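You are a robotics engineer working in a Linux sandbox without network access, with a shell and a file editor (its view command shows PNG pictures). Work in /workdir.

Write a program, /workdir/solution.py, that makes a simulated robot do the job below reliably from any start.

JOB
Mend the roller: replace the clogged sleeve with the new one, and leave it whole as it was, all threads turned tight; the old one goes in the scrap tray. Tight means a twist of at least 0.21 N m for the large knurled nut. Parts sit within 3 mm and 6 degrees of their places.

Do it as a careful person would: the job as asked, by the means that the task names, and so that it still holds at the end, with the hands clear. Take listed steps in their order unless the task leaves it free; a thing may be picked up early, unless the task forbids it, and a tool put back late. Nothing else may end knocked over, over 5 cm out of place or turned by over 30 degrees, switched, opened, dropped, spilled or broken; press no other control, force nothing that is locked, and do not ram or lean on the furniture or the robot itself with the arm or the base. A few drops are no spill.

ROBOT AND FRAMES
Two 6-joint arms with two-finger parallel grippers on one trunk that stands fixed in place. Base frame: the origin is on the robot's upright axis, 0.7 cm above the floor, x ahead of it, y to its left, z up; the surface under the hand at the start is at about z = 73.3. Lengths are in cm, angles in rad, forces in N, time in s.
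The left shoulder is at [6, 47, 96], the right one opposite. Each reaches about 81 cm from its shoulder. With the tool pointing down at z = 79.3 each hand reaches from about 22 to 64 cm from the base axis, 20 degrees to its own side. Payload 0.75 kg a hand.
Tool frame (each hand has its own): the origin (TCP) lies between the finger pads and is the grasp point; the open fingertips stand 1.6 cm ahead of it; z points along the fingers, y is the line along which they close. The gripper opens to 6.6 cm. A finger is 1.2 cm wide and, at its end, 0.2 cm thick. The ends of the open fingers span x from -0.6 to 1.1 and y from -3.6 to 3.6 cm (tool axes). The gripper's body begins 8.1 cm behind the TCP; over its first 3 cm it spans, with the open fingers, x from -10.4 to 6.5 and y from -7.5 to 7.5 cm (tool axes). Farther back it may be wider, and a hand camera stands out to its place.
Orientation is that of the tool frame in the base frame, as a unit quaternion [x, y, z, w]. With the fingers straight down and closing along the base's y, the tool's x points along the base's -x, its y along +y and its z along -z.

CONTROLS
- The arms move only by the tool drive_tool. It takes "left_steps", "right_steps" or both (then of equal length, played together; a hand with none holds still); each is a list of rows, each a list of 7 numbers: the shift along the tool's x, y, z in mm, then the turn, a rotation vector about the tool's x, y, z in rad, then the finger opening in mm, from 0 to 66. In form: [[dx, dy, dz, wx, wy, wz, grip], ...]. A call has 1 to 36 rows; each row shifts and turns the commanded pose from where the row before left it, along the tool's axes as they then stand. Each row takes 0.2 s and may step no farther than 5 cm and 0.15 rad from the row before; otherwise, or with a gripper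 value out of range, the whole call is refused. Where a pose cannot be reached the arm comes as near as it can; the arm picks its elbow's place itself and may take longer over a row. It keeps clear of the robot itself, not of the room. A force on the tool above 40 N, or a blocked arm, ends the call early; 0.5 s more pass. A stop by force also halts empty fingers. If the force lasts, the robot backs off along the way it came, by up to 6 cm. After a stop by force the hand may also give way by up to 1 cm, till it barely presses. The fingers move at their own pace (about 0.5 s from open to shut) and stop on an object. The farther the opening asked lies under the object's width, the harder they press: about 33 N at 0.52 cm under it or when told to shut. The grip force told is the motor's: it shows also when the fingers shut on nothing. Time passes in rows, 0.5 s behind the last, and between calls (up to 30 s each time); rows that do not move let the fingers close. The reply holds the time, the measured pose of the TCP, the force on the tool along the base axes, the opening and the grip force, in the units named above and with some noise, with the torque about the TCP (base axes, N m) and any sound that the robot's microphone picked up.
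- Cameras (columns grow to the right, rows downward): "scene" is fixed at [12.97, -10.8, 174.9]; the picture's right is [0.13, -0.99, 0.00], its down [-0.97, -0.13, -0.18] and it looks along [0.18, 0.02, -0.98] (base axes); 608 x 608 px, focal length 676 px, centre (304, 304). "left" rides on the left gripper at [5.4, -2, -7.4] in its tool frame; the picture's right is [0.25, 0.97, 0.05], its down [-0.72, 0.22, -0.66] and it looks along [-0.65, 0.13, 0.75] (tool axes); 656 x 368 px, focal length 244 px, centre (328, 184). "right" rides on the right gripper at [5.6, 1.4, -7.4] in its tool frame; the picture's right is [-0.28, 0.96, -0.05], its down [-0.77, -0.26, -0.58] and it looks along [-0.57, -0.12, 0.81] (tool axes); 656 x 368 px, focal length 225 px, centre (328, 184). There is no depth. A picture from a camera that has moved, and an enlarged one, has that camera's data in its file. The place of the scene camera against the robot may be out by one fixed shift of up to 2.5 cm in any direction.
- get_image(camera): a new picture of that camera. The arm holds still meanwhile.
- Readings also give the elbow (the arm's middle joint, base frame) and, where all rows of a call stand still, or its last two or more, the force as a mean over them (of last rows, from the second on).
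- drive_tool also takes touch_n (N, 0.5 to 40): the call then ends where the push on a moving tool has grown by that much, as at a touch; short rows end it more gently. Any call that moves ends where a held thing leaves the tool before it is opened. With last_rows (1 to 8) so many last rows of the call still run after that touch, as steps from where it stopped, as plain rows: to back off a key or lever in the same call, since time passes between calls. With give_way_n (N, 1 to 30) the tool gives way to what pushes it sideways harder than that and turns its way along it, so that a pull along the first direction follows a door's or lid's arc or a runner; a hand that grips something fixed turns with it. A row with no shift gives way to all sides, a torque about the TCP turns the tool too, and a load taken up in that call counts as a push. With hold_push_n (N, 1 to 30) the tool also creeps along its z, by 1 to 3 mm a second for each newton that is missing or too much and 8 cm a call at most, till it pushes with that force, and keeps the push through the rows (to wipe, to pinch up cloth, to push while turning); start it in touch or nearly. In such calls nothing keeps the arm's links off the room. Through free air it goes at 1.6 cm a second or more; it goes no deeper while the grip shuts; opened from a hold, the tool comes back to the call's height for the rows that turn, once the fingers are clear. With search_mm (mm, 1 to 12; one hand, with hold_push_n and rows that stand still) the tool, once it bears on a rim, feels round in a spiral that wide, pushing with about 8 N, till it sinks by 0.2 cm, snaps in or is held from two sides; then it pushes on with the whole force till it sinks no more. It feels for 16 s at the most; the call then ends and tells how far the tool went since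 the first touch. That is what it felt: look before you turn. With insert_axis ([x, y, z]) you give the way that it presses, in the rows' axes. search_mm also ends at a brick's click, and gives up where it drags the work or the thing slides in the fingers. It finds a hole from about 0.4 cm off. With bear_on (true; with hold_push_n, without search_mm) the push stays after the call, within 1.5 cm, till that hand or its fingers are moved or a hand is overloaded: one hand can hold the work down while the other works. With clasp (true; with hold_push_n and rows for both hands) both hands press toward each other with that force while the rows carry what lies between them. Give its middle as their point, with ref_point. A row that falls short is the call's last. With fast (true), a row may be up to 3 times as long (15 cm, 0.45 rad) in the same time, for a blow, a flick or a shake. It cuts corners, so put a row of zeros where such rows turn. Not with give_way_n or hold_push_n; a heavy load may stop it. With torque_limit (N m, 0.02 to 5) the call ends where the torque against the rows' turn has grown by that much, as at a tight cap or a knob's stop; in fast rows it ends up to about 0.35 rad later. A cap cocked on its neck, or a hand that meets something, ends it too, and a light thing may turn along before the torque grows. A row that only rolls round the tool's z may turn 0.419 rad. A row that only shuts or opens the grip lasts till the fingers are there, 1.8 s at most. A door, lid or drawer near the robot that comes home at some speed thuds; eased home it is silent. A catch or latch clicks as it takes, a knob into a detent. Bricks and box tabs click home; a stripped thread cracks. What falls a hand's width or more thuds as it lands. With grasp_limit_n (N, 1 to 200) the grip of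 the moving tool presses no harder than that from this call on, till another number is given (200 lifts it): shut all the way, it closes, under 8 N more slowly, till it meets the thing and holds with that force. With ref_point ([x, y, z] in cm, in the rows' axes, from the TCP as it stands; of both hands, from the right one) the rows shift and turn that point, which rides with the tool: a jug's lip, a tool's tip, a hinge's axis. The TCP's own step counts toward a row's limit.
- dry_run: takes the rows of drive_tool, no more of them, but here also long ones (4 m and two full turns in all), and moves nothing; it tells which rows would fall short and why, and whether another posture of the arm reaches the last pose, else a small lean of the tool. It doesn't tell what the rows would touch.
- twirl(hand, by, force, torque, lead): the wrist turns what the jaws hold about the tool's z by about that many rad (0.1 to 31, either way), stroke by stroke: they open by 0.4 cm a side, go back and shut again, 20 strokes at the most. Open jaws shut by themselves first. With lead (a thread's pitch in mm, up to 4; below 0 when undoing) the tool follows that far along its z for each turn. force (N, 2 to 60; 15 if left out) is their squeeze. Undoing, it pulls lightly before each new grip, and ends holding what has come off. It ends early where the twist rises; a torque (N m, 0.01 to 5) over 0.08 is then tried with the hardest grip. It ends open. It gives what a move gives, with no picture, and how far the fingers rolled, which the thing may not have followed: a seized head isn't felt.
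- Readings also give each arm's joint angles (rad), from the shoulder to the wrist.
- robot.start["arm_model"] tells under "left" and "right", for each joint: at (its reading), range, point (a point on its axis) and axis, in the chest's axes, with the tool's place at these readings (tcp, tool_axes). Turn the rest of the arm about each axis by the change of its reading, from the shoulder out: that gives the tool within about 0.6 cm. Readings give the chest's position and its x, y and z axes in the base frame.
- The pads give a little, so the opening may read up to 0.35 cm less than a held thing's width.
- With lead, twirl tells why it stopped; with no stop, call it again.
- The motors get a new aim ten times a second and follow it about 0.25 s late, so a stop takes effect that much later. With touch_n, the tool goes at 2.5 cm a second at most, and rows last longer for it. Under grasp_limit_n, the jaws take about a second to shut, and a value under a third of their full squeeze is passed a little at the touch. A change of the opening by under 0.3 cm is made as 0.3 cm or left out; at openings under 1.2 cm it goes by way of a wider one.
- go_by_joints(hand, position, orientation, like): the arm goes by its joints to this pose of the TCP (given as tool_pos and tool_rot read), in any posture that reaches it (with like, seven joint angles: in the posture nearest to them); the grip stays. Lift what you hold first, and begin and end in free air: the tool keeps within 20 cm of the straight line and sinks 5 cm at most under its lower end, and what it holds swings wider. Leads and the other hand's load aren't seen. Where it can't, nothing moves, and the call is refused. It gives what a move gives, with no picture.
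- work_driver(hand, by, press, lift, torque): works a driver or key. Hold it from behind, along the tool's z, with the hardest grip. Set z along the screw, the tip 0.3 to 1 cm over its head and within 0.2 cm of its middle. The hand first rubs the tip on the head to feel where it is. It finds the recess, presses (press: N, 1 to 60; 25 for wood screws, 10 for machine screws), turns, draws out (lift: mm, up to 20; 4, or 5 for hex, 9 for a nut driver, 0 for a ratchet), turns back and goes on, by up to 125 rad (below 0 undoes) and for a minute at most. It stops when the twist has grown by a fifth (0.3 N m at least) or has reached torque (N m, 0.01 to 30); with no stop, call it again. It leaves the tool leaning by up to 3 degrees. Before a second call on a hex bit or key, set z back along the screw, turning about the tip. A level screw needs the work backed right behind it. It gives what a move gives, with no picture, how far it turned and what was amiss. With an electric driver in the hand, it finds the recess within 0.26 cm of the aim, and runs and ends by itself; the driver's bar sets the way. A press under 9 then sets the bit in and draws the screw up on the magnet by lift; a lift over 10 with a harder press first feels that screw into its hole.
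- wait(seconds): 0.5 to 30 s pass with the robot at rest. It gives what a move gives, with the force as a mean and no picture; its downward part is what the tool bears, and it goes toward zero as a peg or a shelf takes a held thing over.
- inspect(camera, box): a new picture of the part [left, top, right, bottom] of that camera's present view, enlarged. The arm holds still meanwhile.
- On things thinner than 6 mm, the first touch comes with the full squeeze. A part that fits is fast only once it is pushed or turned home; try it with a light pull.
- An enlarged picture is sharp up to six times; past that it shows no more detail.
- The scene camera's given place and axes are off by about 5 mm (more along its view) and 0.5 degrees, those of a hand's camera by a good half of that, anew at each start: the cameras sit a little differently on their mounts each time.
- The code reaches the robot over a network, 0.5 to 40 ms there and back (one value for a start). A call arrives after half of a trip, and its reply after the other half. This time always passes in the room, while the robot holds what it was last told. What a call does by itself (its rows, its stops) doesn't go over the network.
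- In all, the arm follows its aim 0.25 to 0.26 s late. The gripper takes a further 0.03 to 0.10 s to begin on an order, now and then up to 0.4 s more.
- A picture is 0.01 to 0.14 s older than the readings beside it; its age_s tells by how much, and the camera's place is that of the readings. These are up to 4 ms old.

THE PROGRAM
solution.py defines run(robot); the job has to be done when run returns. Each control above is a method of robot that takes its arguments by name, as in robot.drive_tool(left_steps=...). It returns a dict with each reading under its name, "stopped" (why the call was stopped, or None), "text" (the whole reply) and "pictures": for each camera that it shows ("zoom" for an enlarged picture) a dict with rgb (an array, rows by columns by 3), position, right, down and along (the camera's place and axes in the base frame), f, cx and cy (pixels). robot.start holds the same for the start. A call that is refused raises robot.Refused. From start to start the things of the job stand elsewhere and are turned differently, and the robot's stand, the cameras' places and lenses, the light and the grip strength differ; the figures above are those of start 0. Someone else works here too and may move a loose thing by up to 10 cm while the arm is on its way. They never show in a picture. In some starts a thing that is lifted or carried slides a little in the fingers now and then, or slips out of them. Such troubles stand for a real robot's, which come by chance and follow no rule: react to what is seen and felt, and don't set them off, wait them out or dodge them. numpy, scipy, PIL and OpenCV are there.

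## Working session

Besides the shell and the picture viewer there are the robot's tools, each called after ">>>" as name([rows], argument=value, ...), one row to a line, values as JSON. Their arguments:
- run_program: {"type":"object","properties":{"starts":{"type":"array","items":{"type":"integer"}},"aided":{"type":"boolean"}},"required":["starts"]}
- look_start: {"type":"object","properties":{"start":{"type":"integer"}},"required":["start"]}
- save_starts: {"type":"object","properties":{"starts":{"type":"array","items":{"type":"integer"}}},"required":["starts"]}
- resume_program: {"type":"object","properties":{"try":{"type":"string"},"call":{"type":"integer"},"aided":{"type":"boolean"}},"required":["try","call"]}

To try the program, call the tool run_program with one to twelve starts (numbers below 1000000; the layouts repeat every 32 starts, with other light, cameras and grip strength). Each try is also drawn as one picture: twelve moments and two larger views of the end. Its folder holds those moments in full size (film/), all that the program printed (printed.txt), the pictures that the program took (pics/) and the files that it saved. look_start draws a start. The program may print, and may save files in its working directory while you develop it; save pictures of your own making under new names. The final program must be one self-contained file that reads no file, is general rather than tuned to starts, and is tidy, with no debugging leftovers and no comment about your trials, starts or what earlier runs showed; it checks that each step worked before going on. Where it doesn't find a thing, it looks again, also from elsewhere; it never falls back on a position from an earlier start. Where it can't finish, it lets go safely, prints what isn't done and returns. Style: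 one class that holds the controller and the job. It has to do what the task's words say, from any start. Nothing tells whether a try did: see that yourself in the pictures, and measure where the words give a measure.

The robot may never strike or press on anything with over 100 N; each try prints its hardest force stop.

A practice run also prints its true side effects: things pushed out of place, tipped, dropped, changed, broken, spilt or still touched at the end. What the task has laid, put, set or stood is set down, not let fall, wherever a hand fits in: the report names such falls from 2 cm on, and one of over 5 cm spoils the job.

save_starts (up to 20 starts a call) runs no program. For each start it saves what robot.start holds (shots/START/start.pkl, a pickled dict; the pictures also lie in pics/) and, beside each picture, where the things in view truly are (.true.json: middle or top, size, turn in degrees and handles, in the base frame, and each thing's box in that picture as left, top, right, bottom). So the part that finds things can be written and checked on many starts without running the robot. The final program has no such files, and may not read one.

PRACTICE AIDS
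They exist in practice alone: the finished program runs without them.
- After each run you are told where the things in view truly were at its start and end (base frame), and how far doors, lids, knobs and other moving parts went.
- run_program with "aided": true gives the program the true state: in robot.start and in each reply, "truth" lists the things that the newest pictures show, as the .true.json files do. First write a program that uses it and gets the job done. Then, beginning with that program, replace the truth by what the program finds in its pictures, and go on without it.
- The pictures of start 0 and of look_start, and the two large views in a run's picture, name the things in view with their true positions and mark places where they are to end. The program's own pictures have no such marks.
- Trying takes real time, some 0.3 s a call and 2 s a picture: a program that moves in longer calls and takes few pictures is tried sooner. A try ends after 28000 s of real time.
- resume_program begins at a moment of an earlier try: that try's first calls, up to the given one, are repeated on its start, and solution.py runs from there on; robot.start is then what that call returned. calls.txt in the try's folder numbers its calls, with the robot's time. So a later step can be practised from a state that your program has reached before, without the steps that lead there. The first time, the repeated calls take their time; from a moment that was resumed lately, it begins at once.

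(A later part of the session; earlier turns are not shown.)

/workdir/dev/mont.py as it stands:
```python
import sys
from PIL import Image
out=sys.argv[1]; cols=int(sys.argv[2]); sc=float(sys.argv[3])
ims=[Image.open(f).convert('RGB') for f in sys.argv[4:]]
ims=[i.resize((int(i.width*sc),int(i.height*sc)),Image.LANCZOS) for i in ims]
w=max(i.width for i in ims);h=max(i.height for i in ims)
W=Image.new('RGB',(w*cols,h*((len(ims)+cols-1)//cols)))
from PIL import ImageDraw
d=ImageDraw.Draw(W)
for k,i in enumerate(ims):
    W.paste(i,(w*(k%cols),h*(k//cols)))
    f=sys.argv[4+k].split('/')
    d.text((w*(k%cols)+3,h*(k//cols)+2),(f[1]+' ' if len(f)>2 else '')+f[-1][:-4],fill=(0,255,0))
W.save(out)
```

```bash
cd /workdir; cut -c1-190 runs/006_start0/printed.txt | head -62; ls runs/006_start0 runs/006_start0/pics | tr '\n' ' '
```

```text
/workdir/runs/006_start0 ['.link', 'solution.py', 'printed.txt', 'pics'] True
2.8 cmd [ 30.  35. 112.] err [-0.12 -0.01  0.03] [-0.344  0.344 -0.115] F [6.3, -4.4, 5.8] [0.459, -0.284, 0.0, 1.67, 0.01, 1.759, 0.459] None
t: 2.8
left_tool_pos: [29.88, 34.99, 112.03]
left_tool_rot: [0.001, 1.0, -0.003, -0.003]
left_wrist_force: [6.3, -4.4, 5.8]
left_torque: [0.04, -0.14, 0.17]
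left_gripper_width: 6.59
left_finger_force: 0.0
left_joint angles: [0.459, -0.284, 0.0, 1.67, 0.01, 1.759, 0.459]
left_elbow: [3.6, 48.19, 126.48]
right_tool_pos: [35.41, -22.18, 105.41]
right_tool_rot: [-0.002, 1.0, -0.007, -0.008]
right_wrist_force: [-0.4, -1.8, -1.6]
right_torque: [0.09, -0.02, 0.01]
right_gripper_width: 6.59
right_finger_force: 0.0
right_joint angles: [0.702, 0.099, 0.0, 1.466, 0.0, 1.597, 0.698]
right_elbow: [12.8, -41.19, 125.31]
left joints allow a turn about the tool's z of: [3.491, -2.443]
chest position: [-0.01, -0.02, 96.0]
chest axes: [[1.0, 0.0, 0.0], [0.0, 1.0, 0.0], [0.0, 0.0, 1.0]] dict_keys(['stopped', 'text', 't', 'left_tool_pos', 'left_tool_rot', 'left_wrist_force', 'left_torque', 'left_gripper_width', 
3.5 cmd [ 35.4  -22.18 105.41] err [0.01 0.   0.  ] [0.001 0.001 0.115] F [-1.3, -2.0, -1.1] [0.702, 0.099, 0.0, 1.466, 0.0, 1.597, 0.698] None
4.2 cmd [ 35.4  -22.18 105.41] err [0.01 0.   0.  ] [0.001 0.001 0.115] F [-1.2, -0.5, -1.0] [0.702, 0.099, 0.0, 1.466, 0.0, 1.597, 0.698] None
4.9 cmd [ 35.4  -22.18 105.41] err [0.01 0.   0.  ] [0.001 0.001 0.115] F [-1.2, -1.3, -0.1] [0.702, 0.099, 0.0, 1.466, 0.0, 1.597, 0.698] None
7.0 cmd [ 30. -40. 112.] err [0.21 0.12 0.03] [ 0.229 -0.344 -0.229] F [6.8, 4.6, 4.8] [0.284, -0.339, 0.0, 1.716, 0.002, 1.758, 0.288] None
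taken dict_keys(['stopped', 'text', 'taken', 'truth', 'pictures'])
10.8 cmd [ 37.2  -2.4 106.1] err [-0.36 -2.39  0.88] [ 0.458 -0.458  0.115] F [-1.8, -2.7, 1.4] [0.941, 0.812, 0.0, 0.251, -0.002, 2.068, 0.937] None
11.9 cmd [37.2 -2.4 99.1] err [-0.32 -2.3  -0.92] [-1.375  0.802  0.344] F [10.6, 14.9, 2.6] [0.941, 0.654, 0.0, 0.85, -0.002, 1.667, 0.935] None
12.6 cmd [37.3 -2.4 99.1] err [-0.39 -2.28 -0.72] [-1.146  0.573  0.344] F [12.2, 17.3, 3.9] [0.941, 0.651, 0.0, 0.85, -0.002, 1.662, 0.935] None
13.5 cmd [37.4 -2.4 99.1] err [-0.48 -2.32 -0.69] [-1.146  0.573  0.229] F [2.6, 5.0, -2.0] [0.941, 0.651, 0.0, 0.85, -0.002, 1.663, 0.935] None
14.2 cmd [37.5 -2.4 99.1] err [-0.56 -2.36 -0.68] [-1.146  0.573  0.229] F [1.7, 2.4, -1.9] [0.939, 0.651, 0.0, 0.85, -0.002, 1.665, 0.935] None
15.0 cmd [37.6 -2.4 99.1] err [-0.52 -2.43 -0.69] [-1.146  0.573  0.   ] F [-4.8, -5.2, -5.7] [0.937, 0.651, 0.0, 0.85, -0.002, 1.665, 0.935] None
15.7 cmd [37.7 -2.4 99.1] err [-0.62 -2.43 -0.69] [-1.146  0.573  0.   ] F [-4.6, -3.7, -5.5] [0.937, 0.651, 0.0, 0.85, -0.002, 1.665, 0.935] None
16.4 cmd [37.8 -2.4 99.1] err [-0.65 -2.4  -0.45] [-1.031  0.458  0.   ] F [-6.8, -7.0, -5.0] [0.935, 0.651, 0.0, 0.841, -0.002, 1.669, 0.934] None
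17.1 cmd [37.7 -2.4 99.1] err [-0.54 -2.4  -0.45] [-0.917  0.458  0.   ] F [4.7, 6.2, 1.5] [0.935, 0.651, 0.0, 0.841, -0.002, 1.669, 0.934] None
17.8 cmd [37.6 -2.4 99.1] err [-0.44 -2.4  -0.45] [-0.917  0.458  0.   ] F [3.9, 5.4, 1.0] [0.935, 0.651, 0.0, 0.841, -0.002, 1.669, 0.934] None
18.5 cmd [37.5 -2.4 99.1] err [-0.32 -2.37 -0.45] [-0.802  0.344  0.   ] F [9.8, 13.6, 3.1] [0.935, 0.651, 0.0, 0.841, -0.002, 1.665, 0.934] None
19.2 cmd [37.4 -2.4 99.1] err [-0.24 -2.41 -0.53] [-0.917  0.344  0.   ] F [10.9, 15.2, 3.5] [0.935, 0.649, 0.0, 0.845, -0.002, 1.663, 0.934] None
19.9 cmd [37.3 -2.4 99.1] err [-0.17 -2.47 -0.74] [-1.146  0.573  0.   ] F [13.3, 16.5, 3.8] [0.935, 0.649, 0.0, 0.853, -0.002, 1.66, 0.934] None
20.7 cmd [37.2 -2.4 99.1] err [-0.08 -2.47 -0.73] [-1.146  0.573  0.   ] F [12.9, 17.6, 4.3] [0.935, 0.649, 0.0, 0.853, -0.002, 1.66, 0.934] None
21.4 cmd [37.1 -2.4 99.1] err [-0.01 -2.54 -0.72] [-1.146  0.573  0.   ] F [13.1, 17.8, 4.0] [0.935, 0.646, 0.0, 0.86, -0.002, 1.658, 0.935] None
22.1 cmd [37.  -2.4 99.1] err [ 0.05 -2.54 -0.82] [-1.146  0.573 -0.115] F [13.5, 17.2, 3.2] [0.935, 0.644, 0.0, 0.864, -0.002, 1.655, 0.935] None
22.8 cmd [36.9 -2.4 99.1] err [ 0.   -2.53 -0.8 ] [-1.146  0.573 -0.115] F [12.3, 16.6, 4.3] [0.939, 0.641, 0.0, 0.873, -0.002, 1.651, 0.937] None
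23.5 cmd [36.8 -2.4 99.1] err [-0.02 -2.44 -0.82] [-1.146  0.573 -0.115] F [12.1, 16.3, 3.3] [0.942, 0.639, 0.0, 0.873, -0.002, 1.651, 0.941] None
24.2 cmd [36.7 -2.4 99.1] err [-0.03 -2.54 -0.68] [-1.146  0.573 -0.115] F [11.6, 14.3, 2.9] [0.942, 0.632, 0.0, 0.881, -0.002, 1.651, 0.942] None
24.9 cmd [36.6 -2.4 99.1] err [ 0.04 -2.54 -0.73] [-1.146  0.573 -0.115] F [13.8, 15.9, 3.3] [0.942, 0.632, 0.0, 0.883, -0.002, 1.648, 0.942] None
25.6 cmd [36.7 -2.4 99.1] err [-0.06 -2.54 -0.73] [-1.146  0.573 -0.115] F [9.9, 12.9, 2.0] [0.942, 0.632, 0.0, 0.883, -0.002, 1.648, 0.942] None
26.4 cmd [36.8 -2.4 99.1] err [-0.16 -2.54 -0.73] [-1.146  0.573 -0.115] F [9.5, 12.4, 2.3] [0.942, 0.632, 0.0, 0.883, -0.002, 1.648, 0.942] None
27.1 cmd [36.9 -2.4 99.1] err [-0.27 -2.54 -0.73] [-1.146  0.573 -0.115] F [7.2, 8.0, -0.4] [0.942, 0.632, 0.0, 0.883, -0.002, 1.648, 0.942] None
27.8 cmd [37.  -2.4 99.1] err [-0.37 -2.54 -0.73] [-1.146  0.573 -0.115] F [7.4, 10.2, -0.1] [0.942, 0.632, 0.0, 0.883, -0.002, 1.648, 0.942] None
28.5 cmd [37.1 -2.4 99.1] err [-0.49 -2.57 -0.73] [-1.146  0.573 -0.115] F [1.1, 2.2, -2.8] [0.942, 0.632, 0.0, 0.883, -0.002, 1.649, 0.942] None
29.2 cmd [37.2 -2.4 99.1] err [-0.6  -2.59 -0.73] [-1.146  0.688 -0.115] F [-1.4, -0.9, -4.2] [0.942, 0.632, 0.0, 0.883, -0.002, 1.651, 0.942] None
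29.9 cmd [37.2 -2.3 99.1] err [-0.54 -2.64 -0.5 ] [-1.146  0.573 -0.115] F [-4.4, -5.6, -4.3] [0.942, 0.632, 0.0, 0.874, -0.002, 1.656, 0.942] None
30.6 cmd [37.2 -2.2 99.1] err [-0.52 -2.71 -0.43] [-1.031  0.458 -0.115] F [-7.3, -8.6, -5.0] [0.942, 0.632, 0.0, 0.873, -0.002, 1.656, 0.942] None
31.3 cmd [37.2 -2.1 99.1] err [-0.42 -2.66  0.03] [-0.458  0.229 -0.115] F [-9.4, -13.3, -5.1] [0.942, 0.634, 0.0, 0.857, -0.002, 1.662, 0.942] None
32.0 cmd [37.2 -2.  99.1] err [-0.37 -2.65  0.21] [-0.458  0.115 -0.115] F [-11.1, -15.6, -5.2] [0.942, 0.637, 0.0, 0.841, -0.002, 1.669, 0.942] None
32.8 cmd [37.2 -1.9 99.1] err [-0.31 -2.68  0.21] [-0.458  0.115 -0.115] F [-10.3, -15.7, -4.9] [0.942, 0.641, 0.0, 0.836, -0.002, 1.67, 0.942] None
33.5 cmd [37.2 -1.8 99.1] err [-0.28 -2.73  0.21] [-0.458  0.    -0.115] F [-11.4, -16.0, -5.4] [0.942, 0.646, 0.0, 0.829, -0.002, 1.674, 0.942] None
34.2 cmd [37.2 -1.9 99.1] err [-0.27 -2.62  0.21] [-0.458  0.    -0.115] F [-4.4, -6.9, -1.9] [0.942, 0.646, 0.0, 0.829, -0.002, 1.674, 0.942] None
34.9 cmd [37.2 -2.  99.1] err [-0.25 -2.49  0.21] [-0.344  0.    -0.115] F [1.1, 1.6, 1.8] [0.942, 0.646, 0.0, 0.829, -0.002, 1.672, 0.942] None
35.6 cmd [37.2 -2.1 99.1] err [-0.23 -2.37  0.2 ] [-0.229 -0.115 -0.115] F [3.6, 6.1, 3.5] [0.942, 0.646, 0.0, 0.829, -0.002, 1.67, 0.942] None
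runs/006_start0: calls.txt film film.png log.pkl pics printed.txt solution.py  runs/006_start0/pics: 000_left.json 000_left.png 000_right.json 000_right.png 000_scene.json 000_scene.png 007_scene.json 007_scene.png 008_right.json 008_right.png 010_right.json 010_right.png 012_right.json 012_right.png 096_right.json 096_right.png 098_right.json 098_right.png 101_right.json 101_right.png 103_right.json 103_right.png 105_right.json 105_right.png 108_right.json 108_right.png 111_right.json 111_right.png 113_right.json 113_right.png 115_right.json 115_right.png 
```

```bash
cd /workdir; python3 dev/mont.py dev/m.png 3 1 $(ls runs/006_start0/pics/*right.png | tail -12)
```

```text
(no output)
```

View /workdir/dev/m.png

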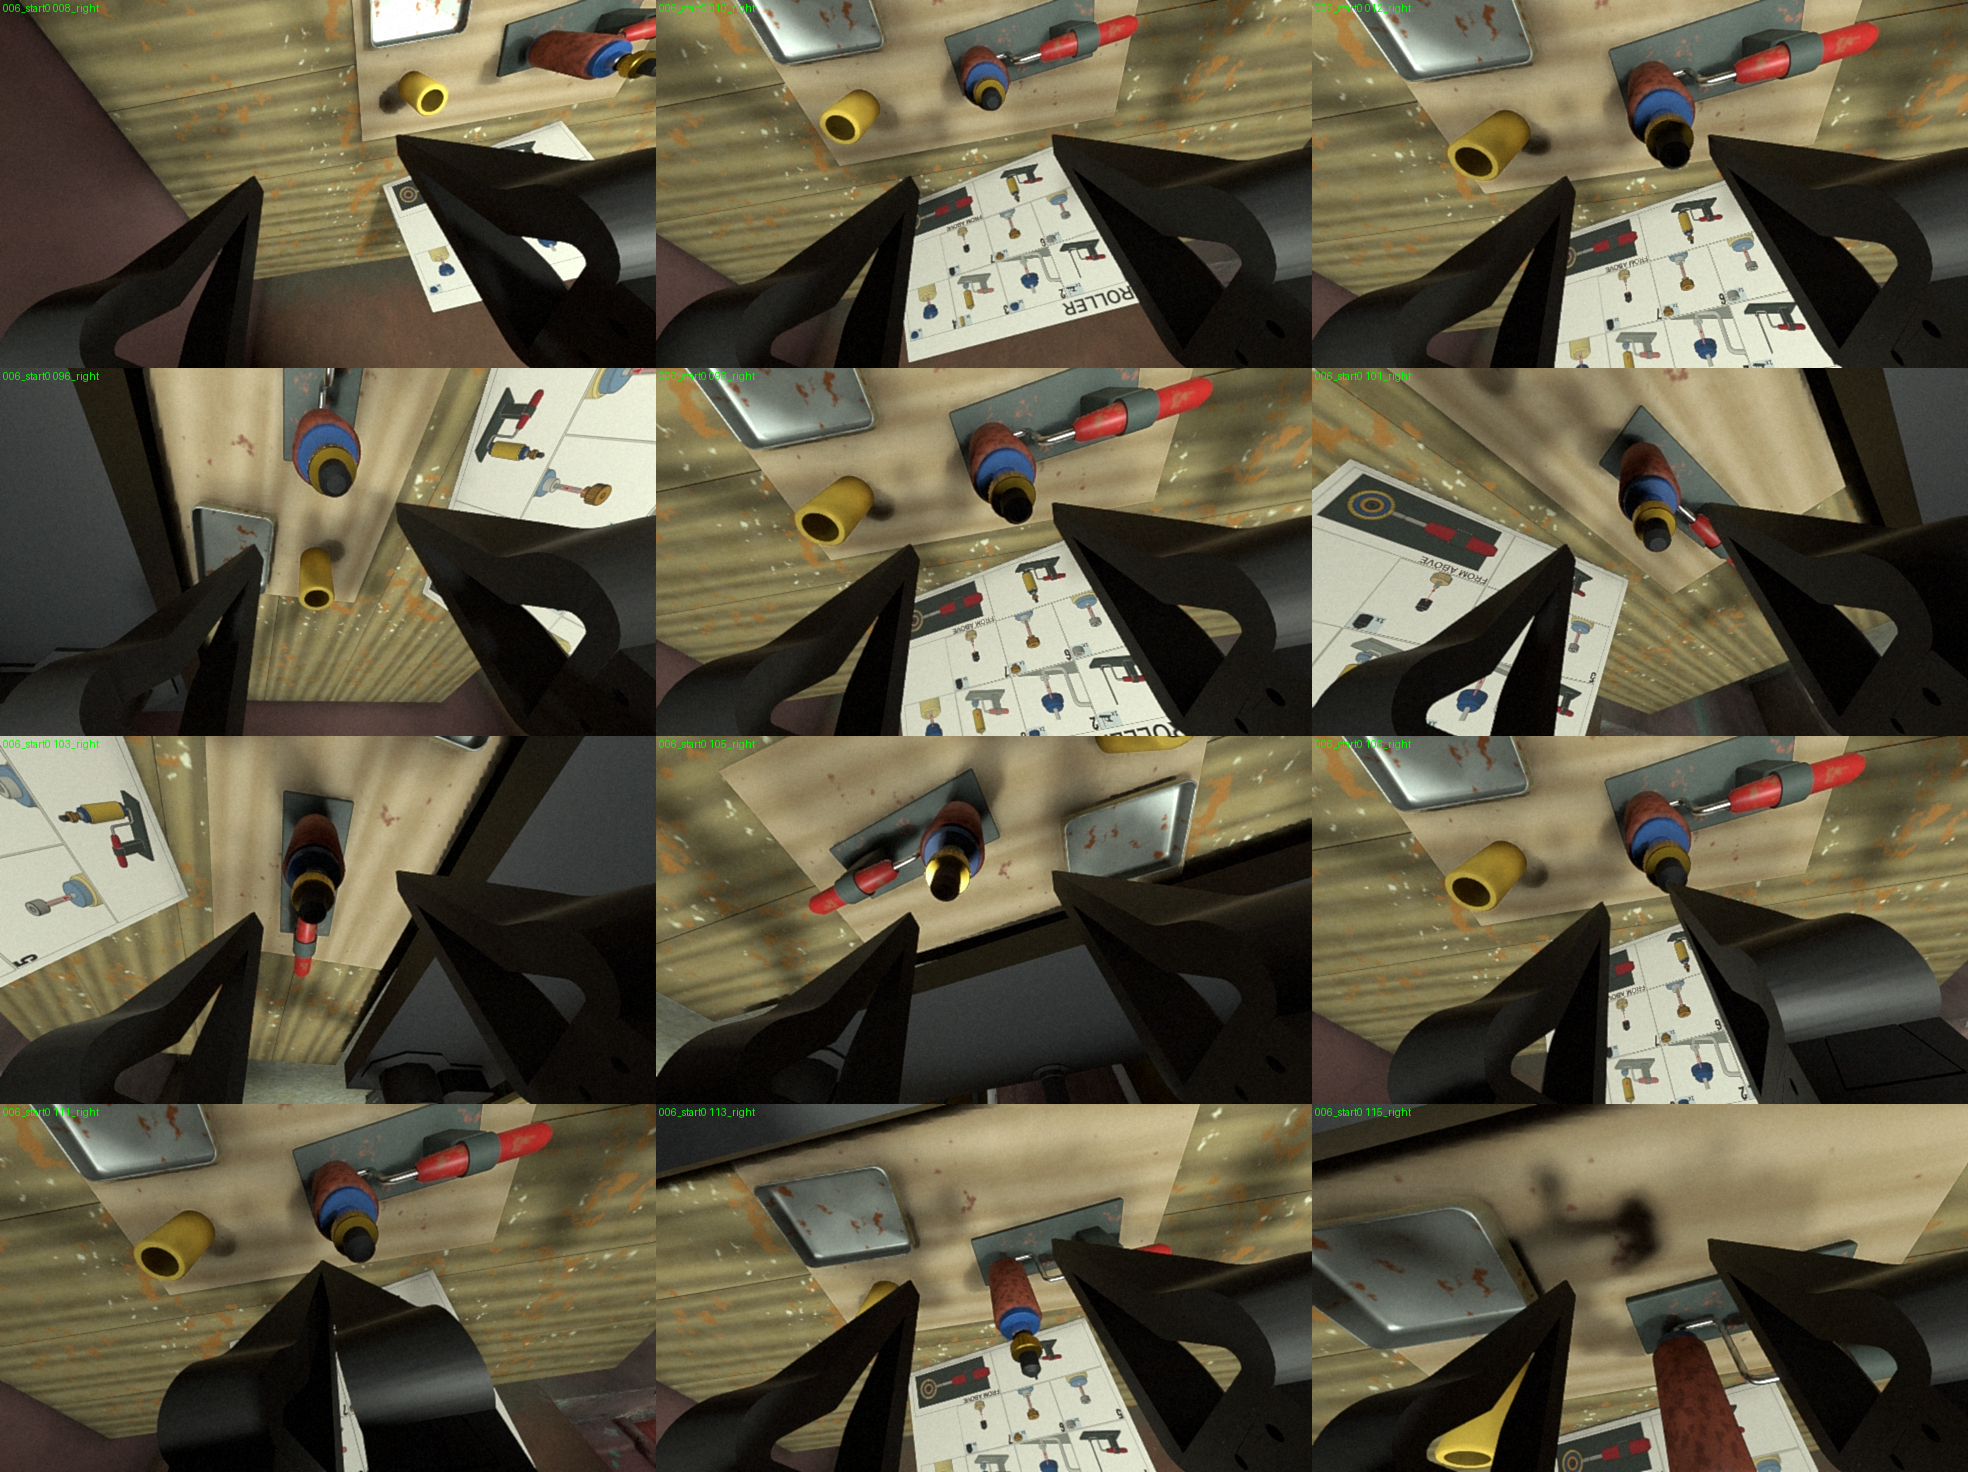

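```bash
cd /workdir; cat > dev/reach.py <<'E'
import json,pickle,numpy as np
for s in range(32):
    T={}
    for c in ['scene','left','right']:
        for t in json.load(open(f'shots/{s}/pics/000_{c}.true.json'))['things']: T[t['name']]=t
    def D(n):
        if n not in T: return '   -     -  '
        c=T[n]['centre'];return 'L%.1f R%.1f'%(np.hypot(c[0]-6,c[1]-47),np.hypot(c[0]-6,c[1]+47))
    tip=T['paint roller frame']['foot_top_z'][1];c=T['black tip cap']['centre']
    d=min(np.hypot(c[0]-6,c[1]-47),np.hypot(c[0]-6,c[1]+47))
    n=T['large knurled nut'];b=T.get('steel bush')
    print(s,'axle',D('black tip cap'),'tip',tip,'wrist dist at tip-1.5: %.1f  tip+1.5: %.1f'%(np.hypot(d,tip-1.5-76),np.hypot(d,tip+1.5-76)),'new',D('new sleeve'),'tray',D('scrap tray'),'dia',T['clogged sleeve']['size'][0],'nutgap',b and round(n['foot_top_z'][0]-b['foot_top_z'][1],1),(n['yaw']-T['paint roller frame']['yaw'])%360)
E
python3 dev/reach.py
python3 - <<'E'
import pickle
L=pickle.load(open('/workdir/runs/006_start0/log.pkl','rb'))
print(L[7]['d']['text'])
print({k:v for k,v in L[7]['d'].items() if k not in('text','truth') and not k.startswith('left')})
import cv2,scipy;print(cv2.__version__,scipy.__version__)
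E
```

```text
0 axle L58.4 R54.4 tip 94.0 wrist dist at tip-1.5: 56.9  tip+1.5: 57.8 new L77.1 R41.6 tray L71.8 R32.4 dia 5.2 nutgap 0.3 235.0
1 axle L57.0 R67.4 tip 94.8 wrist dist at tip-1.5: 59.6  tip+1.5: 60.5 new L48.7 R79.0 tray L76.1 R51.5 dia 5.3 nutgap 0.1 40.0
2 axle L56.4 R59.3 tip 95.0 wrist dist at tip-1.5: 59.0  tip+1.5: 60.0 new L67.5 R55.1 tray L70.7 R33.3 dia 5.3 nutgap 0.0 0.0
3 axle L55.3 R61.5 tip 96.4 wrist dist at tip-1.5: 58.5  tip+1.5: 59.5 new L66.4 R61.4 tray L68.7 R44.3 dia 5.6 nutgap 0.0 0.0
4 axle L66.5 R50.7 tip 95.2 wrist dist at tip-1.5: 53.7  tip+1.5: 54.8 new L80.3 R49.2 tray L78.2 R29.2 dia 5.2 nutgap 0.1 0.0
5 axle L48.5 R69.1 tip 95.6 wrist dist at tip-1.5: 51.8  tip+1.5: 52.9 new L66.0 R58.3 tray    -     -   dia 5.5 nutgap 0.0 0.0
6 axle L52.7 R59.3 tip 95.7 wrist dist at tip-1.5: 55.8  tip+1.5: 56.8 new L69.4 R49.8 tray L67.2 R36.9 dia 5.5 nutgap 0.0 0.0
7 axle L60.9 R57.3 tip 94.7 wrist dist at tip-1.5: 59.8  tip+1.5: 60.7 new L90.4 R46.4 tray L78.7 R28.7 dia 5.4 nutgap 0.0 0.0
8 axle L55.3 R57.5 tip 96.3 wrist dist at tip-1.5: 58.4  tip+1.5: 59.5 new L79.5 R44.3 tray L66.2 R40.2 dia 5.4 nutgap 0.2 343.0
9 axle L66.2 R51.7 tip 94.8 wrist dist at tip-1.5: 54.5  tip+1.5: 55.5 new L80.7 R51.6 tray L79.2 R28.1 dia 5.2 nutgap 0.2 53.0
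10 axle L54.3 R70.9 tip 97.1 wrist dist at tip-1.5: 57.8  tip+1.5: 58.8 new L74.3 R61.1 tray L65.6 R44.2 dia 5.8 nutgap 0.0 0.0
11 axle L54.8 R56.4 tip 96.1 wrist dist at tip-1.5: 57.8  tip+1.5: 58.9 new L77.9 R47.2 tray L66.3 R42.3 dia 5.7 nutgap 0.1 327.0
12 axle L67.2 R55.4 tip 93.9 wrist dist at tip-1.5: 57.7  tip+1.5: 58.7 new L89.8 R44.9 tray L78.0 R31.7 dia 5.2 nutgap 0.1 0.0
13 axle L56.0 R64.7 tip 96.4 wrist dist at tip-1.5: 59.1  tip+1.5: 60.1 new L68.7 R51.8 tray L65.7 R38.9 dia 5.8 nutgap 0.1 273.0
14 axle L55.7 R66.8 tip 96.3 wrist dist at tip-1.5: 58.8  tip+1.5: 59.8 new L70.0 R57.4 tray L61.8 R42.4 dia 5.8 nutgap 0.0 0.0
15 axle L57.7 R57.2 tip 97.0 wrist dist at tip-1.5: 60.5  tip+1.5: 61.5 new L78.8 R46.7 tray L68.1 R38.7 dia 5.6 nutgap 0.1 255.0
16 axle L55.3 R76.4 tip 97.7 wrist dist at tip-1.5: 58.9  tip+1.5: 60.0 new L66.3 R66.2 tray    -     -   dia 5.8 nutgap 0.0 0.0
17 axle L52.6 R64.6 tip 96.4 wrist dist at tip-1.5: 55.9  tip+1.5: 57.0 new L62.4 R69.4 tray L76.4 R44.4 dia 5.8 nutgap 0.2 336.0
18 axle L55.5 R61.7 tip 94.8 wrist dist at tip-1.5: 58.1  tip+1.5: 59.1 new L79.8 R55.4 tray L67.4 R47.4 dia 5.4 nutgap 0.2 114.0
19 axle L53.1 R66.0 tip 97.4 wrist dist at tip-1.5: 56.7  tip+1.5: 57.8 new L76.7 R52.4 tray L66.1 R43.2 dia 5.7 nutgap 0.1 0.0
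20 axle L55.7 R59.5 tip 97.0 wrist dist at tip-1.5: 59.1  tip+1.5: 60.1 new L76.4 R49.1 tray L71.6 R37.8 dia 5.7 nutgap 0.1 119.0
21 axle L57.3 R58.5 tip 93.7 wrist dist at tip-1.5: 59.6  tip+1.5: 60.5 new L85.3 R38.9 tray L69.4 R34.5 dia 5.2 nutgap 0.1 0.0
22 axle L48.3 R65.0 tip 93.9 wrist dist at tip-1.5: 51.0  tip+1.5: 52.0 new L60.7 R63.3 tray L66.4 R41.9 dia 5.2 nutgap 0.0 0.0
23 axle L54.7 R64.9 tip 96.1 wrist dist at tip-1.5: 57.8  tip+1.5: 58.8 new L77.3 R53.4 tray L67.3 R42.0 dia 5.5 nutgap 0.3 203.0
24 axle L53.5 R65.9 tip 97.0 wrist dist at tip-1.5: 56.9  tip+1.5: 58.0 new L67.3 R72.9 tray L72.0 R56.2 dia 5.8 nutgap 0.1 0.0
25 axle L55.1 R65.2 tip 95.9 wrist dist at tip-1.5: 58.1  tip+1.5: 59.1 new L66.8 R69.9 tray L63.8 R50.2 dia 5.6 nutgap 0.0 0.0
26 axle L57.6 R59.1 tip 95.8 wrist dist at tip-1.5: 60.5  tip+1.5: 61.4 new L81.6 R43.8 tray L72.2 R31.0 dia 5.7 nutgap 0.0 0.0
27 axle L56.8 R66.7 tip 94.3 wrist dist at tip-1.5: 59.2  tip+1.5: 60.1 new L73.7 R56.7 tray L69.3 R42.2 dia 5.0 nutgap 0.1 259.0
28 axle L56.0 R60.5 tip 95.8 wrist dist at tip-1.5: 58.9  tip+1.5: 59.9 new L70.8 R57.0 tray L70.5 R35.8 dia 5.7 nutgap 0.0 0.0
29 axle L53.5 R60.7 tip 94.5 wrist dist at tip-1.5: 56.1  tip+1.5: 57.1 new L67.1 R45.1 tray L65.7 R37.1 dia 5.1 nutgap 0.0 0.0
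30 axle L55.0 R58.2 tip 96.3 wrist dist at tip-1.5: 58.1  tip+1.5: 59.2 new L64.0 R60.2 tray L68.6 R36.3 dia 5.8 nutgap 0.1 10.0
31 axle L56.7 R62.1 tip 96.1 wrist dist at tip-1.5: 59.6  tip+1.5: 60.6 new L67.0 R49.6 tray L67.5 R38.5 dia 5.6 nutgap 0.2 204.0
t: 10.8
left_tool_pos: [29.84, 35.01, 111.98]
left_tool_rot: [0.002, 1.0, -0.003, -0.004]
left_wrist_force: [5.6, -5.5, 5.1]
left_torque: [0.05, 0.0, 0.13]
left_gripper_width: 6.59
left_finger_force: 0.1
left_joint angles: [0.459, -0.284, 0.0, 1.672, 0.01, 1.759, 0.457]
left_elbow: [3.6, 48.19, 126.48]
right_tool_pos: [36.84, -4.79, 106.98]
right_tool_rot: [-0.001, 1.0, 0.004, 0.004]
right_wrist_force: [-1.8, -2.7, 1.4]
right_torque: [0.14, -0.02, 0.15]
right_gripper_width: 6.59
right_finger_force: 0.1
right_joint angles: [0.941, 0.812, 0.0, 0.251, -0.002, 2.068, 0.937]
right_elbow: [21.21, -26.1, 112.31]
right hand out of reach, approached as far as the arm can: row 16 (row 16: the arm is stretched; short by 2.6 cm and 0.0 rad)
right joints allow a turn about the tool's z of: [2.094, -3.84]
chest position: [-0.01, -0.02, 96.0]
chest axes: [[1.0, 0.0, 0.0], [0.0, 1.0, 0.0], [0.0, 0.0, 1.0]]
{'stopped': None, 't': 10.8, 'right_tool_pos': [36.84, -4.79, 106.98], 'right_tool_rot': [-0.001, 1.0, 0.004, 0.004], 'right_wrist_force': [-1.8, -2.7, 1.4], 'right_torque': [0.14, -0.02, 0.15], 'right_gripper_width': 6.59, 'right_finger_force': 0.1, 'right_joint angles': [0.941, 0.812, 0.0, 0.251, -0.002, 2.068, 0.937], 'right_elbow': [21.21, -26.1, 112.31], 'right hand out of reach, approached as far as the arm can': 'row 16 (row 16: the arm is stretched; short by 2.6 cm and 0.0 rad)', "right joints allow a turn about the tool's z of": [2.094, -3.84], 'chest position': [-0.01, -0.02, 96.0], 'chest axes': [[1.0, 0.0, 0.0], [0.0,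 1.0, 0.0], [0.0, 0.0, 1.0]], 'pictures': {}}
4.12.0 1.16.1
```

```bash
cd /workdir; cat > dev/reg0.py <<'E'
import pickle,numpy as np,cv2
from scipy.spatial.transform import Rotation as Rot
from scipy.optimize import least_squares
np.set_printoptions(precision=2,suppress=True,linewidth=160)
L=pickle.load(open('runs/006_start0/log.pkl','rb'))
P=[l for l in L if 'pic' in l]
def cam(p): return np.array(p['position']),np.array([p['right'],p['down'],p['along']]).T
def proj(p,X,pose=None):
    c,R=pose or cam(p);d=(X-c)@R
    return np.stack([p['cx']+p['f']*d[...,0]/d[...,2],p['cy']+p['f']*d[...,1]/d[...,2]],-1)
res=.15
xs=np.arange(10,75,res);ys=np.arange(-60,45,res)
G=np.stack([*np.meshgrid(xs,ys,indexing='ij'),np.full((len(xs),len(ys)),73.3)],-1)
def top(p,pose=None):
    uv=proj(p,G,pose).astype(np.float32)-.5
    return cv2.remap(p['rgb'],uv[...,0],uv[...,1],cv2.INTER_LINEAR)
ims=[top(P[i]['d']['pictures'][P[i]['pic']]) for i in [0,1,3,4]]
cv2.imwrite('dev/m.png',np.vstack([np.hstack(ims[:2]),np.hstack(ims[2:])])[...,::-1])
E
python3 dev/reg0.py
```

```text
(no output)
```

View /workdir/dev/m.png

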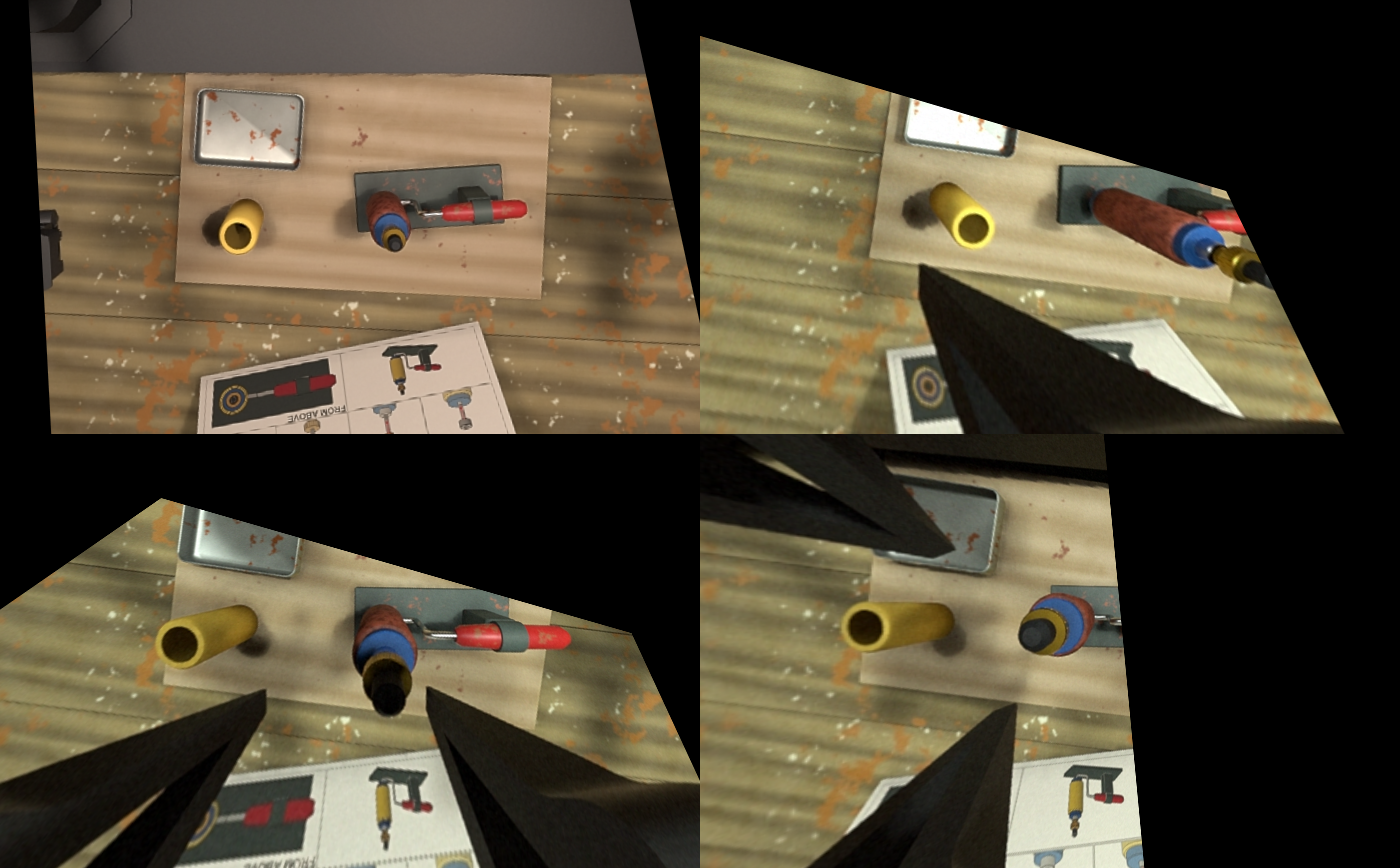

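```bash
cd /workdir; cat > dev/reg.py <<'E'
import pickle,numpy as np,cv2,time
from scipy.spatial.transform import Rotation as Rot
from scipy.optimize import least_squares
np.set_printoptions(precision=2,suppress=True,linewidth=170)
def cam(p): return np.array(p['position'],float),Rot.from_matrix(np.array([p['right'],p['down'],p['along']]).T).as_matrix()
def proj(p,X,pose=None):
    c,R=pose or cam(p);d=(X-c)@R;z=np.maximum(d[...,2],1e-3)
    return np.stack([p['cx']-.5+p['f']*d[...,0]/z,p['cy']-.5+p['f']*d[...,1]/z],-1)
def hit(p,uv,z,pose=None):
    c,R=pose or cam(p)
    d=np.stack([(uv[...,0]+.5-p['cx'])/p['f'],(uv[...,1]+.5-p['cy'])/p['f'],np.ones(uv.shape[:-1])],-1)@R.T
    return c+d*((z-c[2])/d[...,2])[...,None]
res=.15
xs=np.arange(10,85,res);ys=np.arange(-65,65,res)
def grid(z): return np.stack([*np.meshgrid(xs,ys,indexing='ij'),np.full((len(xs),len(ys)),z)],-1)
def top(p,z,pose=None):
    uv=proj(p,grid(z),pose).astype(np.float32)
    im=cv2.remap(p['rgb'],uv[...,0],uv[...,1],cv2.INTER_LINEAR)
    g=np.log(im.astype(np.float32)+12)
    ok=cv2.GaussianBlur(im.max(2),(0,0),1)>38
    f=cv2.GaussianBlur(g,(0,0),1.0)-cv2.GaussianBlur(g,(0,0),4)
    return im,f,cv2.erode(ok.astype(np.uint8),np.ones((25,25),np.uint8),borderValue=0)
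def match(A,B,rad,h=11):
    pts=cv2.goodFeaturesToTrack(A[1].mean(2),400,.003,9,mask=A[2],blockSize=7)
    out=[]
    for x,y in pts[:,0].astype(int):
        t=A[1][y-h:y+h+1,x-h:x+h+1]
        x0,y0=max(0,x-h-rad),max(0,y-h-rad)
        s=cv2.matchTemplate(B[1][y0:y+h+rad+1,x0:x+h+rad+1],t,cv2.TM_CCOEFF_NORMED)
        _,m,_,(i,j)=cv2.minMaxLoc(s)
        if m<.7 or not(0<i<s.shape[1]-1 and 0<j<s.shape[0]-1): continue
        di=.5*(s[j,i-1]-s[j,i+1])/(s[j,i-1]+s[j,i+1]-2*m-1e-9);dj=.5*(s[j-1,i]-s[j+1,i])/(s[j-1,i]+s[j+1,i]-2*m-1e-9)
        out.append([y,x,y0+j+dj+h,x0+i+di+h,m])
    return np.array(out).reshape(-1,5)
def W(ij,z): return np.c_[xs[0]+res*ij[:,0],ys[0]+res*ij[:,1],np.full(len(ij),z)]
def register(p,sp,B,z,spose=None):
    pose=cam(p)
    for it,rad in enumerate([40,8]):
        A=top(p,z,pose);M=match(A,B,rad)
        if len(M)<10: return None
        uv=proj(p,W(M[:,:2],z),pose);X=W(M[:,2:4],z)
        H,inl=cv2.findHomography(M[:,:2],M[:,2:4],cv2.RANSAC,1.5 if it==0 else 1.0);inl=inl[:,0]>0
        c,R=pose
        f=lambda v:(c+v[:3],Rot.from_rotvec(v[3:]).as_matrix()@R)
        r=least_squares(lambda v:(hit(p,uv[inl],z,f(v))-X[inl])[:,:2].ravel(),np.zeros(6),loss='cauchy',f_scale=.06)
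        pose=f(r.x)
    return pose,inl.sum(),len(M),np.sqrt(np.mean(r.fun**2)),uv,proj(sp,X,spose),inl
if __name__=='__main__':
    L=pickle.load(open('runs/006_start0/log.pkl','rb'))
    P=[l for l in L if 'pic' in l]
    sp=P[0]['d']['pictures']['scene'];B=top(sp,73.3)
    for l in P[1:]:
        p=l['d']['pictures'][l['pic']];t=time.time()
        o=register(p,sp,B,73.3)
        if o is None: print('fail');continue
        pose,n,m,e=o[:4];c,R=cam(p);dR=pose[1]@R.T
        tp=np.array(l['last']['right_tool_pos'])
        print(n,m,'%.3f'%e,'dcam',pose[0]-c,'dtcp',pose[0]+dR@(tp-c)-tp,'drot',np.degrees(Rot.from_matrix(dR).as_rotvec()),l['last']['right_joint angles'],'%.1f'%(time.time()-t))
E
python3 dev/reg.py
```

```text
151 224 0.044 dcam [ 2.14 -0.89 -0.19] dtcp [ 2.49 -0.42  0.02] drot [ 0.02 -2.    4.5 ] [0.284, -0.339, 0.0, 1.716, 0.002, 1.758, 0.288] 1.0
138 224 0.034 dcam [ 2.06 -0.61 -0.3 ] dtcp [ 2.36 -0.02 -0.15] drot [ 0.93 -1.69  4.57] [0.941, 0.812, 0.0, 0.251, -0.002, 2.068, 0.937] 1.0
103 171 0.038 dcam [ 2.01 -0.81 -0.39] dtcp [ 2.25 -0.3  -0.3 ] drot [ 0.43 -1.05  4.57] [0.941, 0.654, 0.0, 0.85, -0.002, 1.667, 0.935] 1.0
98 145 0.056 dcam [ 1.39 -0.34 -0.18] dtcp [ 2.05 -0.14 -0.23] drot [ 0.81 -1.35  4.81] [0.937, 0.627, 0.0, 0.867, -0.003, 1.649, 2.129] 0.7
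114 185 0.031 dcam [ 2.02 -0.73 -0.44] dtcp [ 2.32 -0.19 -0.3 ] drot [ 0.83 -1.51  4.22] [0.937, 0.628, 0.0, 0.871, -0.005, 1.656, 0.949] 1.0
151 227 0.054 dcam [ 2.64 -0.43 -0.46] dtcp [ 2.53  0.01 -0.28] drot [ 1.06 -1.48  4.14] [0.937, 0.627, 0.0, 0.876, -0.005, 1.653, -0.054] 1.0
53 101 0.107 dcam [ 2.76  0.15 -0.44] dtcp [ 2.55  0.26 -0.32] drot [ 1.51 -1.53  4.19] [0.937, 0.627, 0.0, 0.88, -0.005, 1.653, -1.054] 0.7
104 177 0.052 dcam [ 2.52  0.35 -0.71] dtcp [ 2.46  0.12 -0.73] drot [ 1.41 -0.71  4.28] [0.937, 0.627, 0.0, 0.871, -0.007, 1.649, -2.054] 0.9
144 200 0.034 dcam [ 2.08 -0.72 -0.43] dtcp [ 2.37 -0.14 -0.3 ] drot [ 0.8  -1.45  4.69] [0.937, 0.627, 0.0, 0.873, -0.003, 1.651, 0.93] 0.9
185 250 0.037 dcam [ 2.09 -0.74 -0.4 ] dtcp [ 2.38 -0.17 -0.27] drot [ 0.85 -1.46  4.57] [0.937, 0.628, 0.0, 0.873, 0.0, 1.653, 0.93] 1.0
81 171 0.043 dcam [ 2.28 -0.48 -0.44] dtcp [ 2.54  0.11 -0.33] drot [ 0.95 -1.23  4.52] [1.145, 0.374, 0.0, 1.307, -0.005, 1.475, 1.138] 1.1
23 63 0.061 dcam [ 1.63 -0.44 -1.81] dtcp [ 2.11  0.05 -1.48] drot [ 0.11 -3.19  4.49] [1.147, 0.511, 0.0, 1.567, -0.007, 1.052, 1.141] 1.1
```

```bash
cd /workdir; cat > dev/lib.py <<'E'
import numpy as np, pickle
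from scipy.spatial.transform import Rotation as Rot
np.set_printoptions(precision=3,suppress=True,linewidth=200)
J6=[0,1,3,4,5,6]
Z=np.array([0,0,1.])
def rot(v):
    v=np.asarray(v,float);a=np.linalg.norm(v)
    if a<1e-12: return np.eye(3)
    x,y,z=v/a;K=np.array([[0,-z,y],[z,0,-x],[-y,x,0]])
    return np.eye(3)+np.sin(a)*K+(1-np.cos(a))*K@K
def rv(R): return Rot.from_matrix(R).as_rotvec()
def aim(heading,lean=0,roll=0): return rot(Z*heading)@rot([0,-lean,0])@np.diag([-1.,1,-1])@rot(Z*roll)
LOG=[]
def save(): pickle.dump(LOG,open('log.pkl','wb'))
class Kin:
    def __init__(s,m,chest):
        s.at=np.array(m['at'])[J6];s.pt=np.array(m['point'])[J6]+chest;s.ax=np.array(m['axis'])[J6]
        s.ax/=np.linalg.norm(s.ax,axis=1)[:,None]
        s.tcp=np.array(m['tcp'])+chest;s.R0=Rot.from_matrix(np.array(m['tool_axes']).T).as_matrix();s.rng=np.array(m['range'])[J6]
    def fk(s,q,jac=False):
        R=np.eye(3);t=np.zeros(3);A=[];P=[]
        for a,p,d in zip(s.ax,s.pt,q-s.at):
            A.append(R@a);P.append(R@p+t);E=rot(a*d);t=t+R@(p-E@p);R=R@E
        p=R@s.tcp+t
        if jac: return p,R@s.R0,np.vstack([np.cross(A,p-np.array(P)).T,np.array(A).T])
        return p,R@s.R0
    def ik(s,p,R,q):
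        q=q.copy()
        for i in range(60):
            p0,R0,J=s.fk(q,True);e=np.r_[p-p0,20*rv(R@R0.T)];J[3:]*=20
            if abs(e).max()<1e-4: break
            d=np.linalg.solve(J.T@J+1e-2*np.eye(6),J.T@e);q+=d*min(1,.3/abs(d).max());q[2]=max(q[2],.26)
        return q
class Arm(Kin):
    def __init__(s,robot,h):
        st=robot.start
        if 'arm_model' not in st: st=pickle.load(open('/workdir/shots/0/start.pkl','rb'))
        super().__init__(st['arm_model'][h],np.array(robot.start.get('chest position',st['chest position'])))
        s.r=robot;s.h=h;s.up(robot.start if h+'_tool_pos' in robot.start else robot.wait(seconds=.5));s.sync();s.g=66
    def sync(s): s.cp=s.p.copy();s.cR=s.R.copy();s.cq=s.ik(s.cp,s.cR,s.q)
    def up(s,d):
        s.d=d;s.p=np.array(d[s.h+'_tool_pos']);s.R=Rot.from_quat(d[s.h+'_tool_rot']).as_matrix();s.q=np.array(d[s.h+'_joint angles'])[J6]
        s.F=np.array(d[s.h+'_wrist_force']);s.T=np.array(d[s.h+'_torque']);s.w=d[s.h+'_gripper_width']
    def tau(s):
        J=s.fk(s.q,True)[2];return J[:3].T@s.F/100+J[3:].T@s.T
    def heading(s,p): return np.arctan2(p[1]-s.pt[1][1],p[0]-s.pt[1][0])
    def play(s,poses,g=None,quiet=False,**k):
        if g is not None: s.g=g
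        rows=[]
        for p,R in poses:
            rows.append([float(x) for x in [*(s.cR.T@(p-s.cp)*10),*rv(s.cR.T@R),s.g]]);s.cp=np.array(p,float);s.cR=R;s.cq=s.ik(p,R,s.cq)
        for i in range(0,len(rows),36):
            d=s.r.drive_tool(**{s.h+'_steps':rows[i:i+36]},**k)
        s.up(d);LOG.append(dict(cp=s.cp,cR=s.cR,cq=s.cq,h=s.h,d=d))
        if not quiet: s.show()
        return d
    def show(s):
        d=s.d
        extra=[l for l in d['text'].split('\n') if not l.startswith(('t:','left_','right_','chest')) and 'joints allow' not in l]
        print(d['t'],s.h[0],'p',s.p,'e',s.p-s.cp,'dq',np.round((s.cq-s.q)*1000).astype(int),'tau',np.round(s.tau(),2),'F',s.F,'w',s.w,d[s.h+'_finger_force'],extra or '')
    def go(s,p,R=None,g=None,n=None,**k):
        R=s.cR if R is None else R;p=np.array(p,float);w=rv(s.cR.T@R)
        n=n or int(max(1,np.ceil(np.linalg.norm(p-s.cp)/2.5),np.ceil(np.linalg.norm(w)/.14)))
        return s.play([(s.cp+(p-s.cp)*(i+1)/n,s.cR@rot(w*(i+1)/n)) for i in range(n)],g,**k)
    def goq(s,q,hold=0,n=None,**k):
        n=n or int(max(1,np.ceil((abs(q-s.cq)*[2,2,2,1,1,1]).sum()/.14)))
        return s.play([s.fk(s.cq+(q-s.cq)*min(1,(i+1)/n)) for i in range(n+hold)],**k)
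    def pic(s,cam=None,box=None,tag=''):
        cam=cam or s.h
        d=s.r.get_image(camera=cam) if box is None else s.r.inspect(camera=cam,box=[float(x) for x in box])
        p=list(d['pictures'].values())[0]
        LOG.append(dict(pic=cam,p=p,box=box,last=s.d,cq=s.cq,tag=tag,truth=d.get('truth')));s.truth=d.get('truth');return p
def proj(p,X):
    d=np.array(X)-p['position'];z=d@p['along']
    return np.array([p['cx']+p['f']*(d@p['right'])/z,p['cy']+p['f']*(d@p['down'])/z])
E
cat > solution.py <<'E'
import sys,time;sys.path.insert(0,'/workdir/dev')
from lib import *
def run(robot):
    T={t['name']:t for t in robot.start['truth']}
    R=Arm(robot,'right');L=Arm(robot,'left')
    print(R.fk(R.q)[0]-R.p,L.fk(L.q)[0]-L.p)
    L.go([25,50,112.],aim(0));R.go([25,-50,112.],aim(0))
    R.pic('scene')
    p=np.array([42,-12,100.]);R.go(p+[0,0,4],aim(R.heading(p),.3));R.go(p)
    print(R.fk(R.q)[0]-R.p)
    q0=R.cq.copy()
    for j,a in enumerate([.004,.005,.01,.005,.005,.008]):
        print('joint',j)
        R.goq(q0+np.eye(6)[j]*a*3,hold=2);R.pic(tag=(j,3*a))
        for k in [2,1,0,-1,-2,-3,-1,1,3,0]:
            R.goq(q0+np.eye(6)[j]*a*k,hold=2);R.pic(tag=(j,k*a))
    save()
E
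```

```text
(no output)
```

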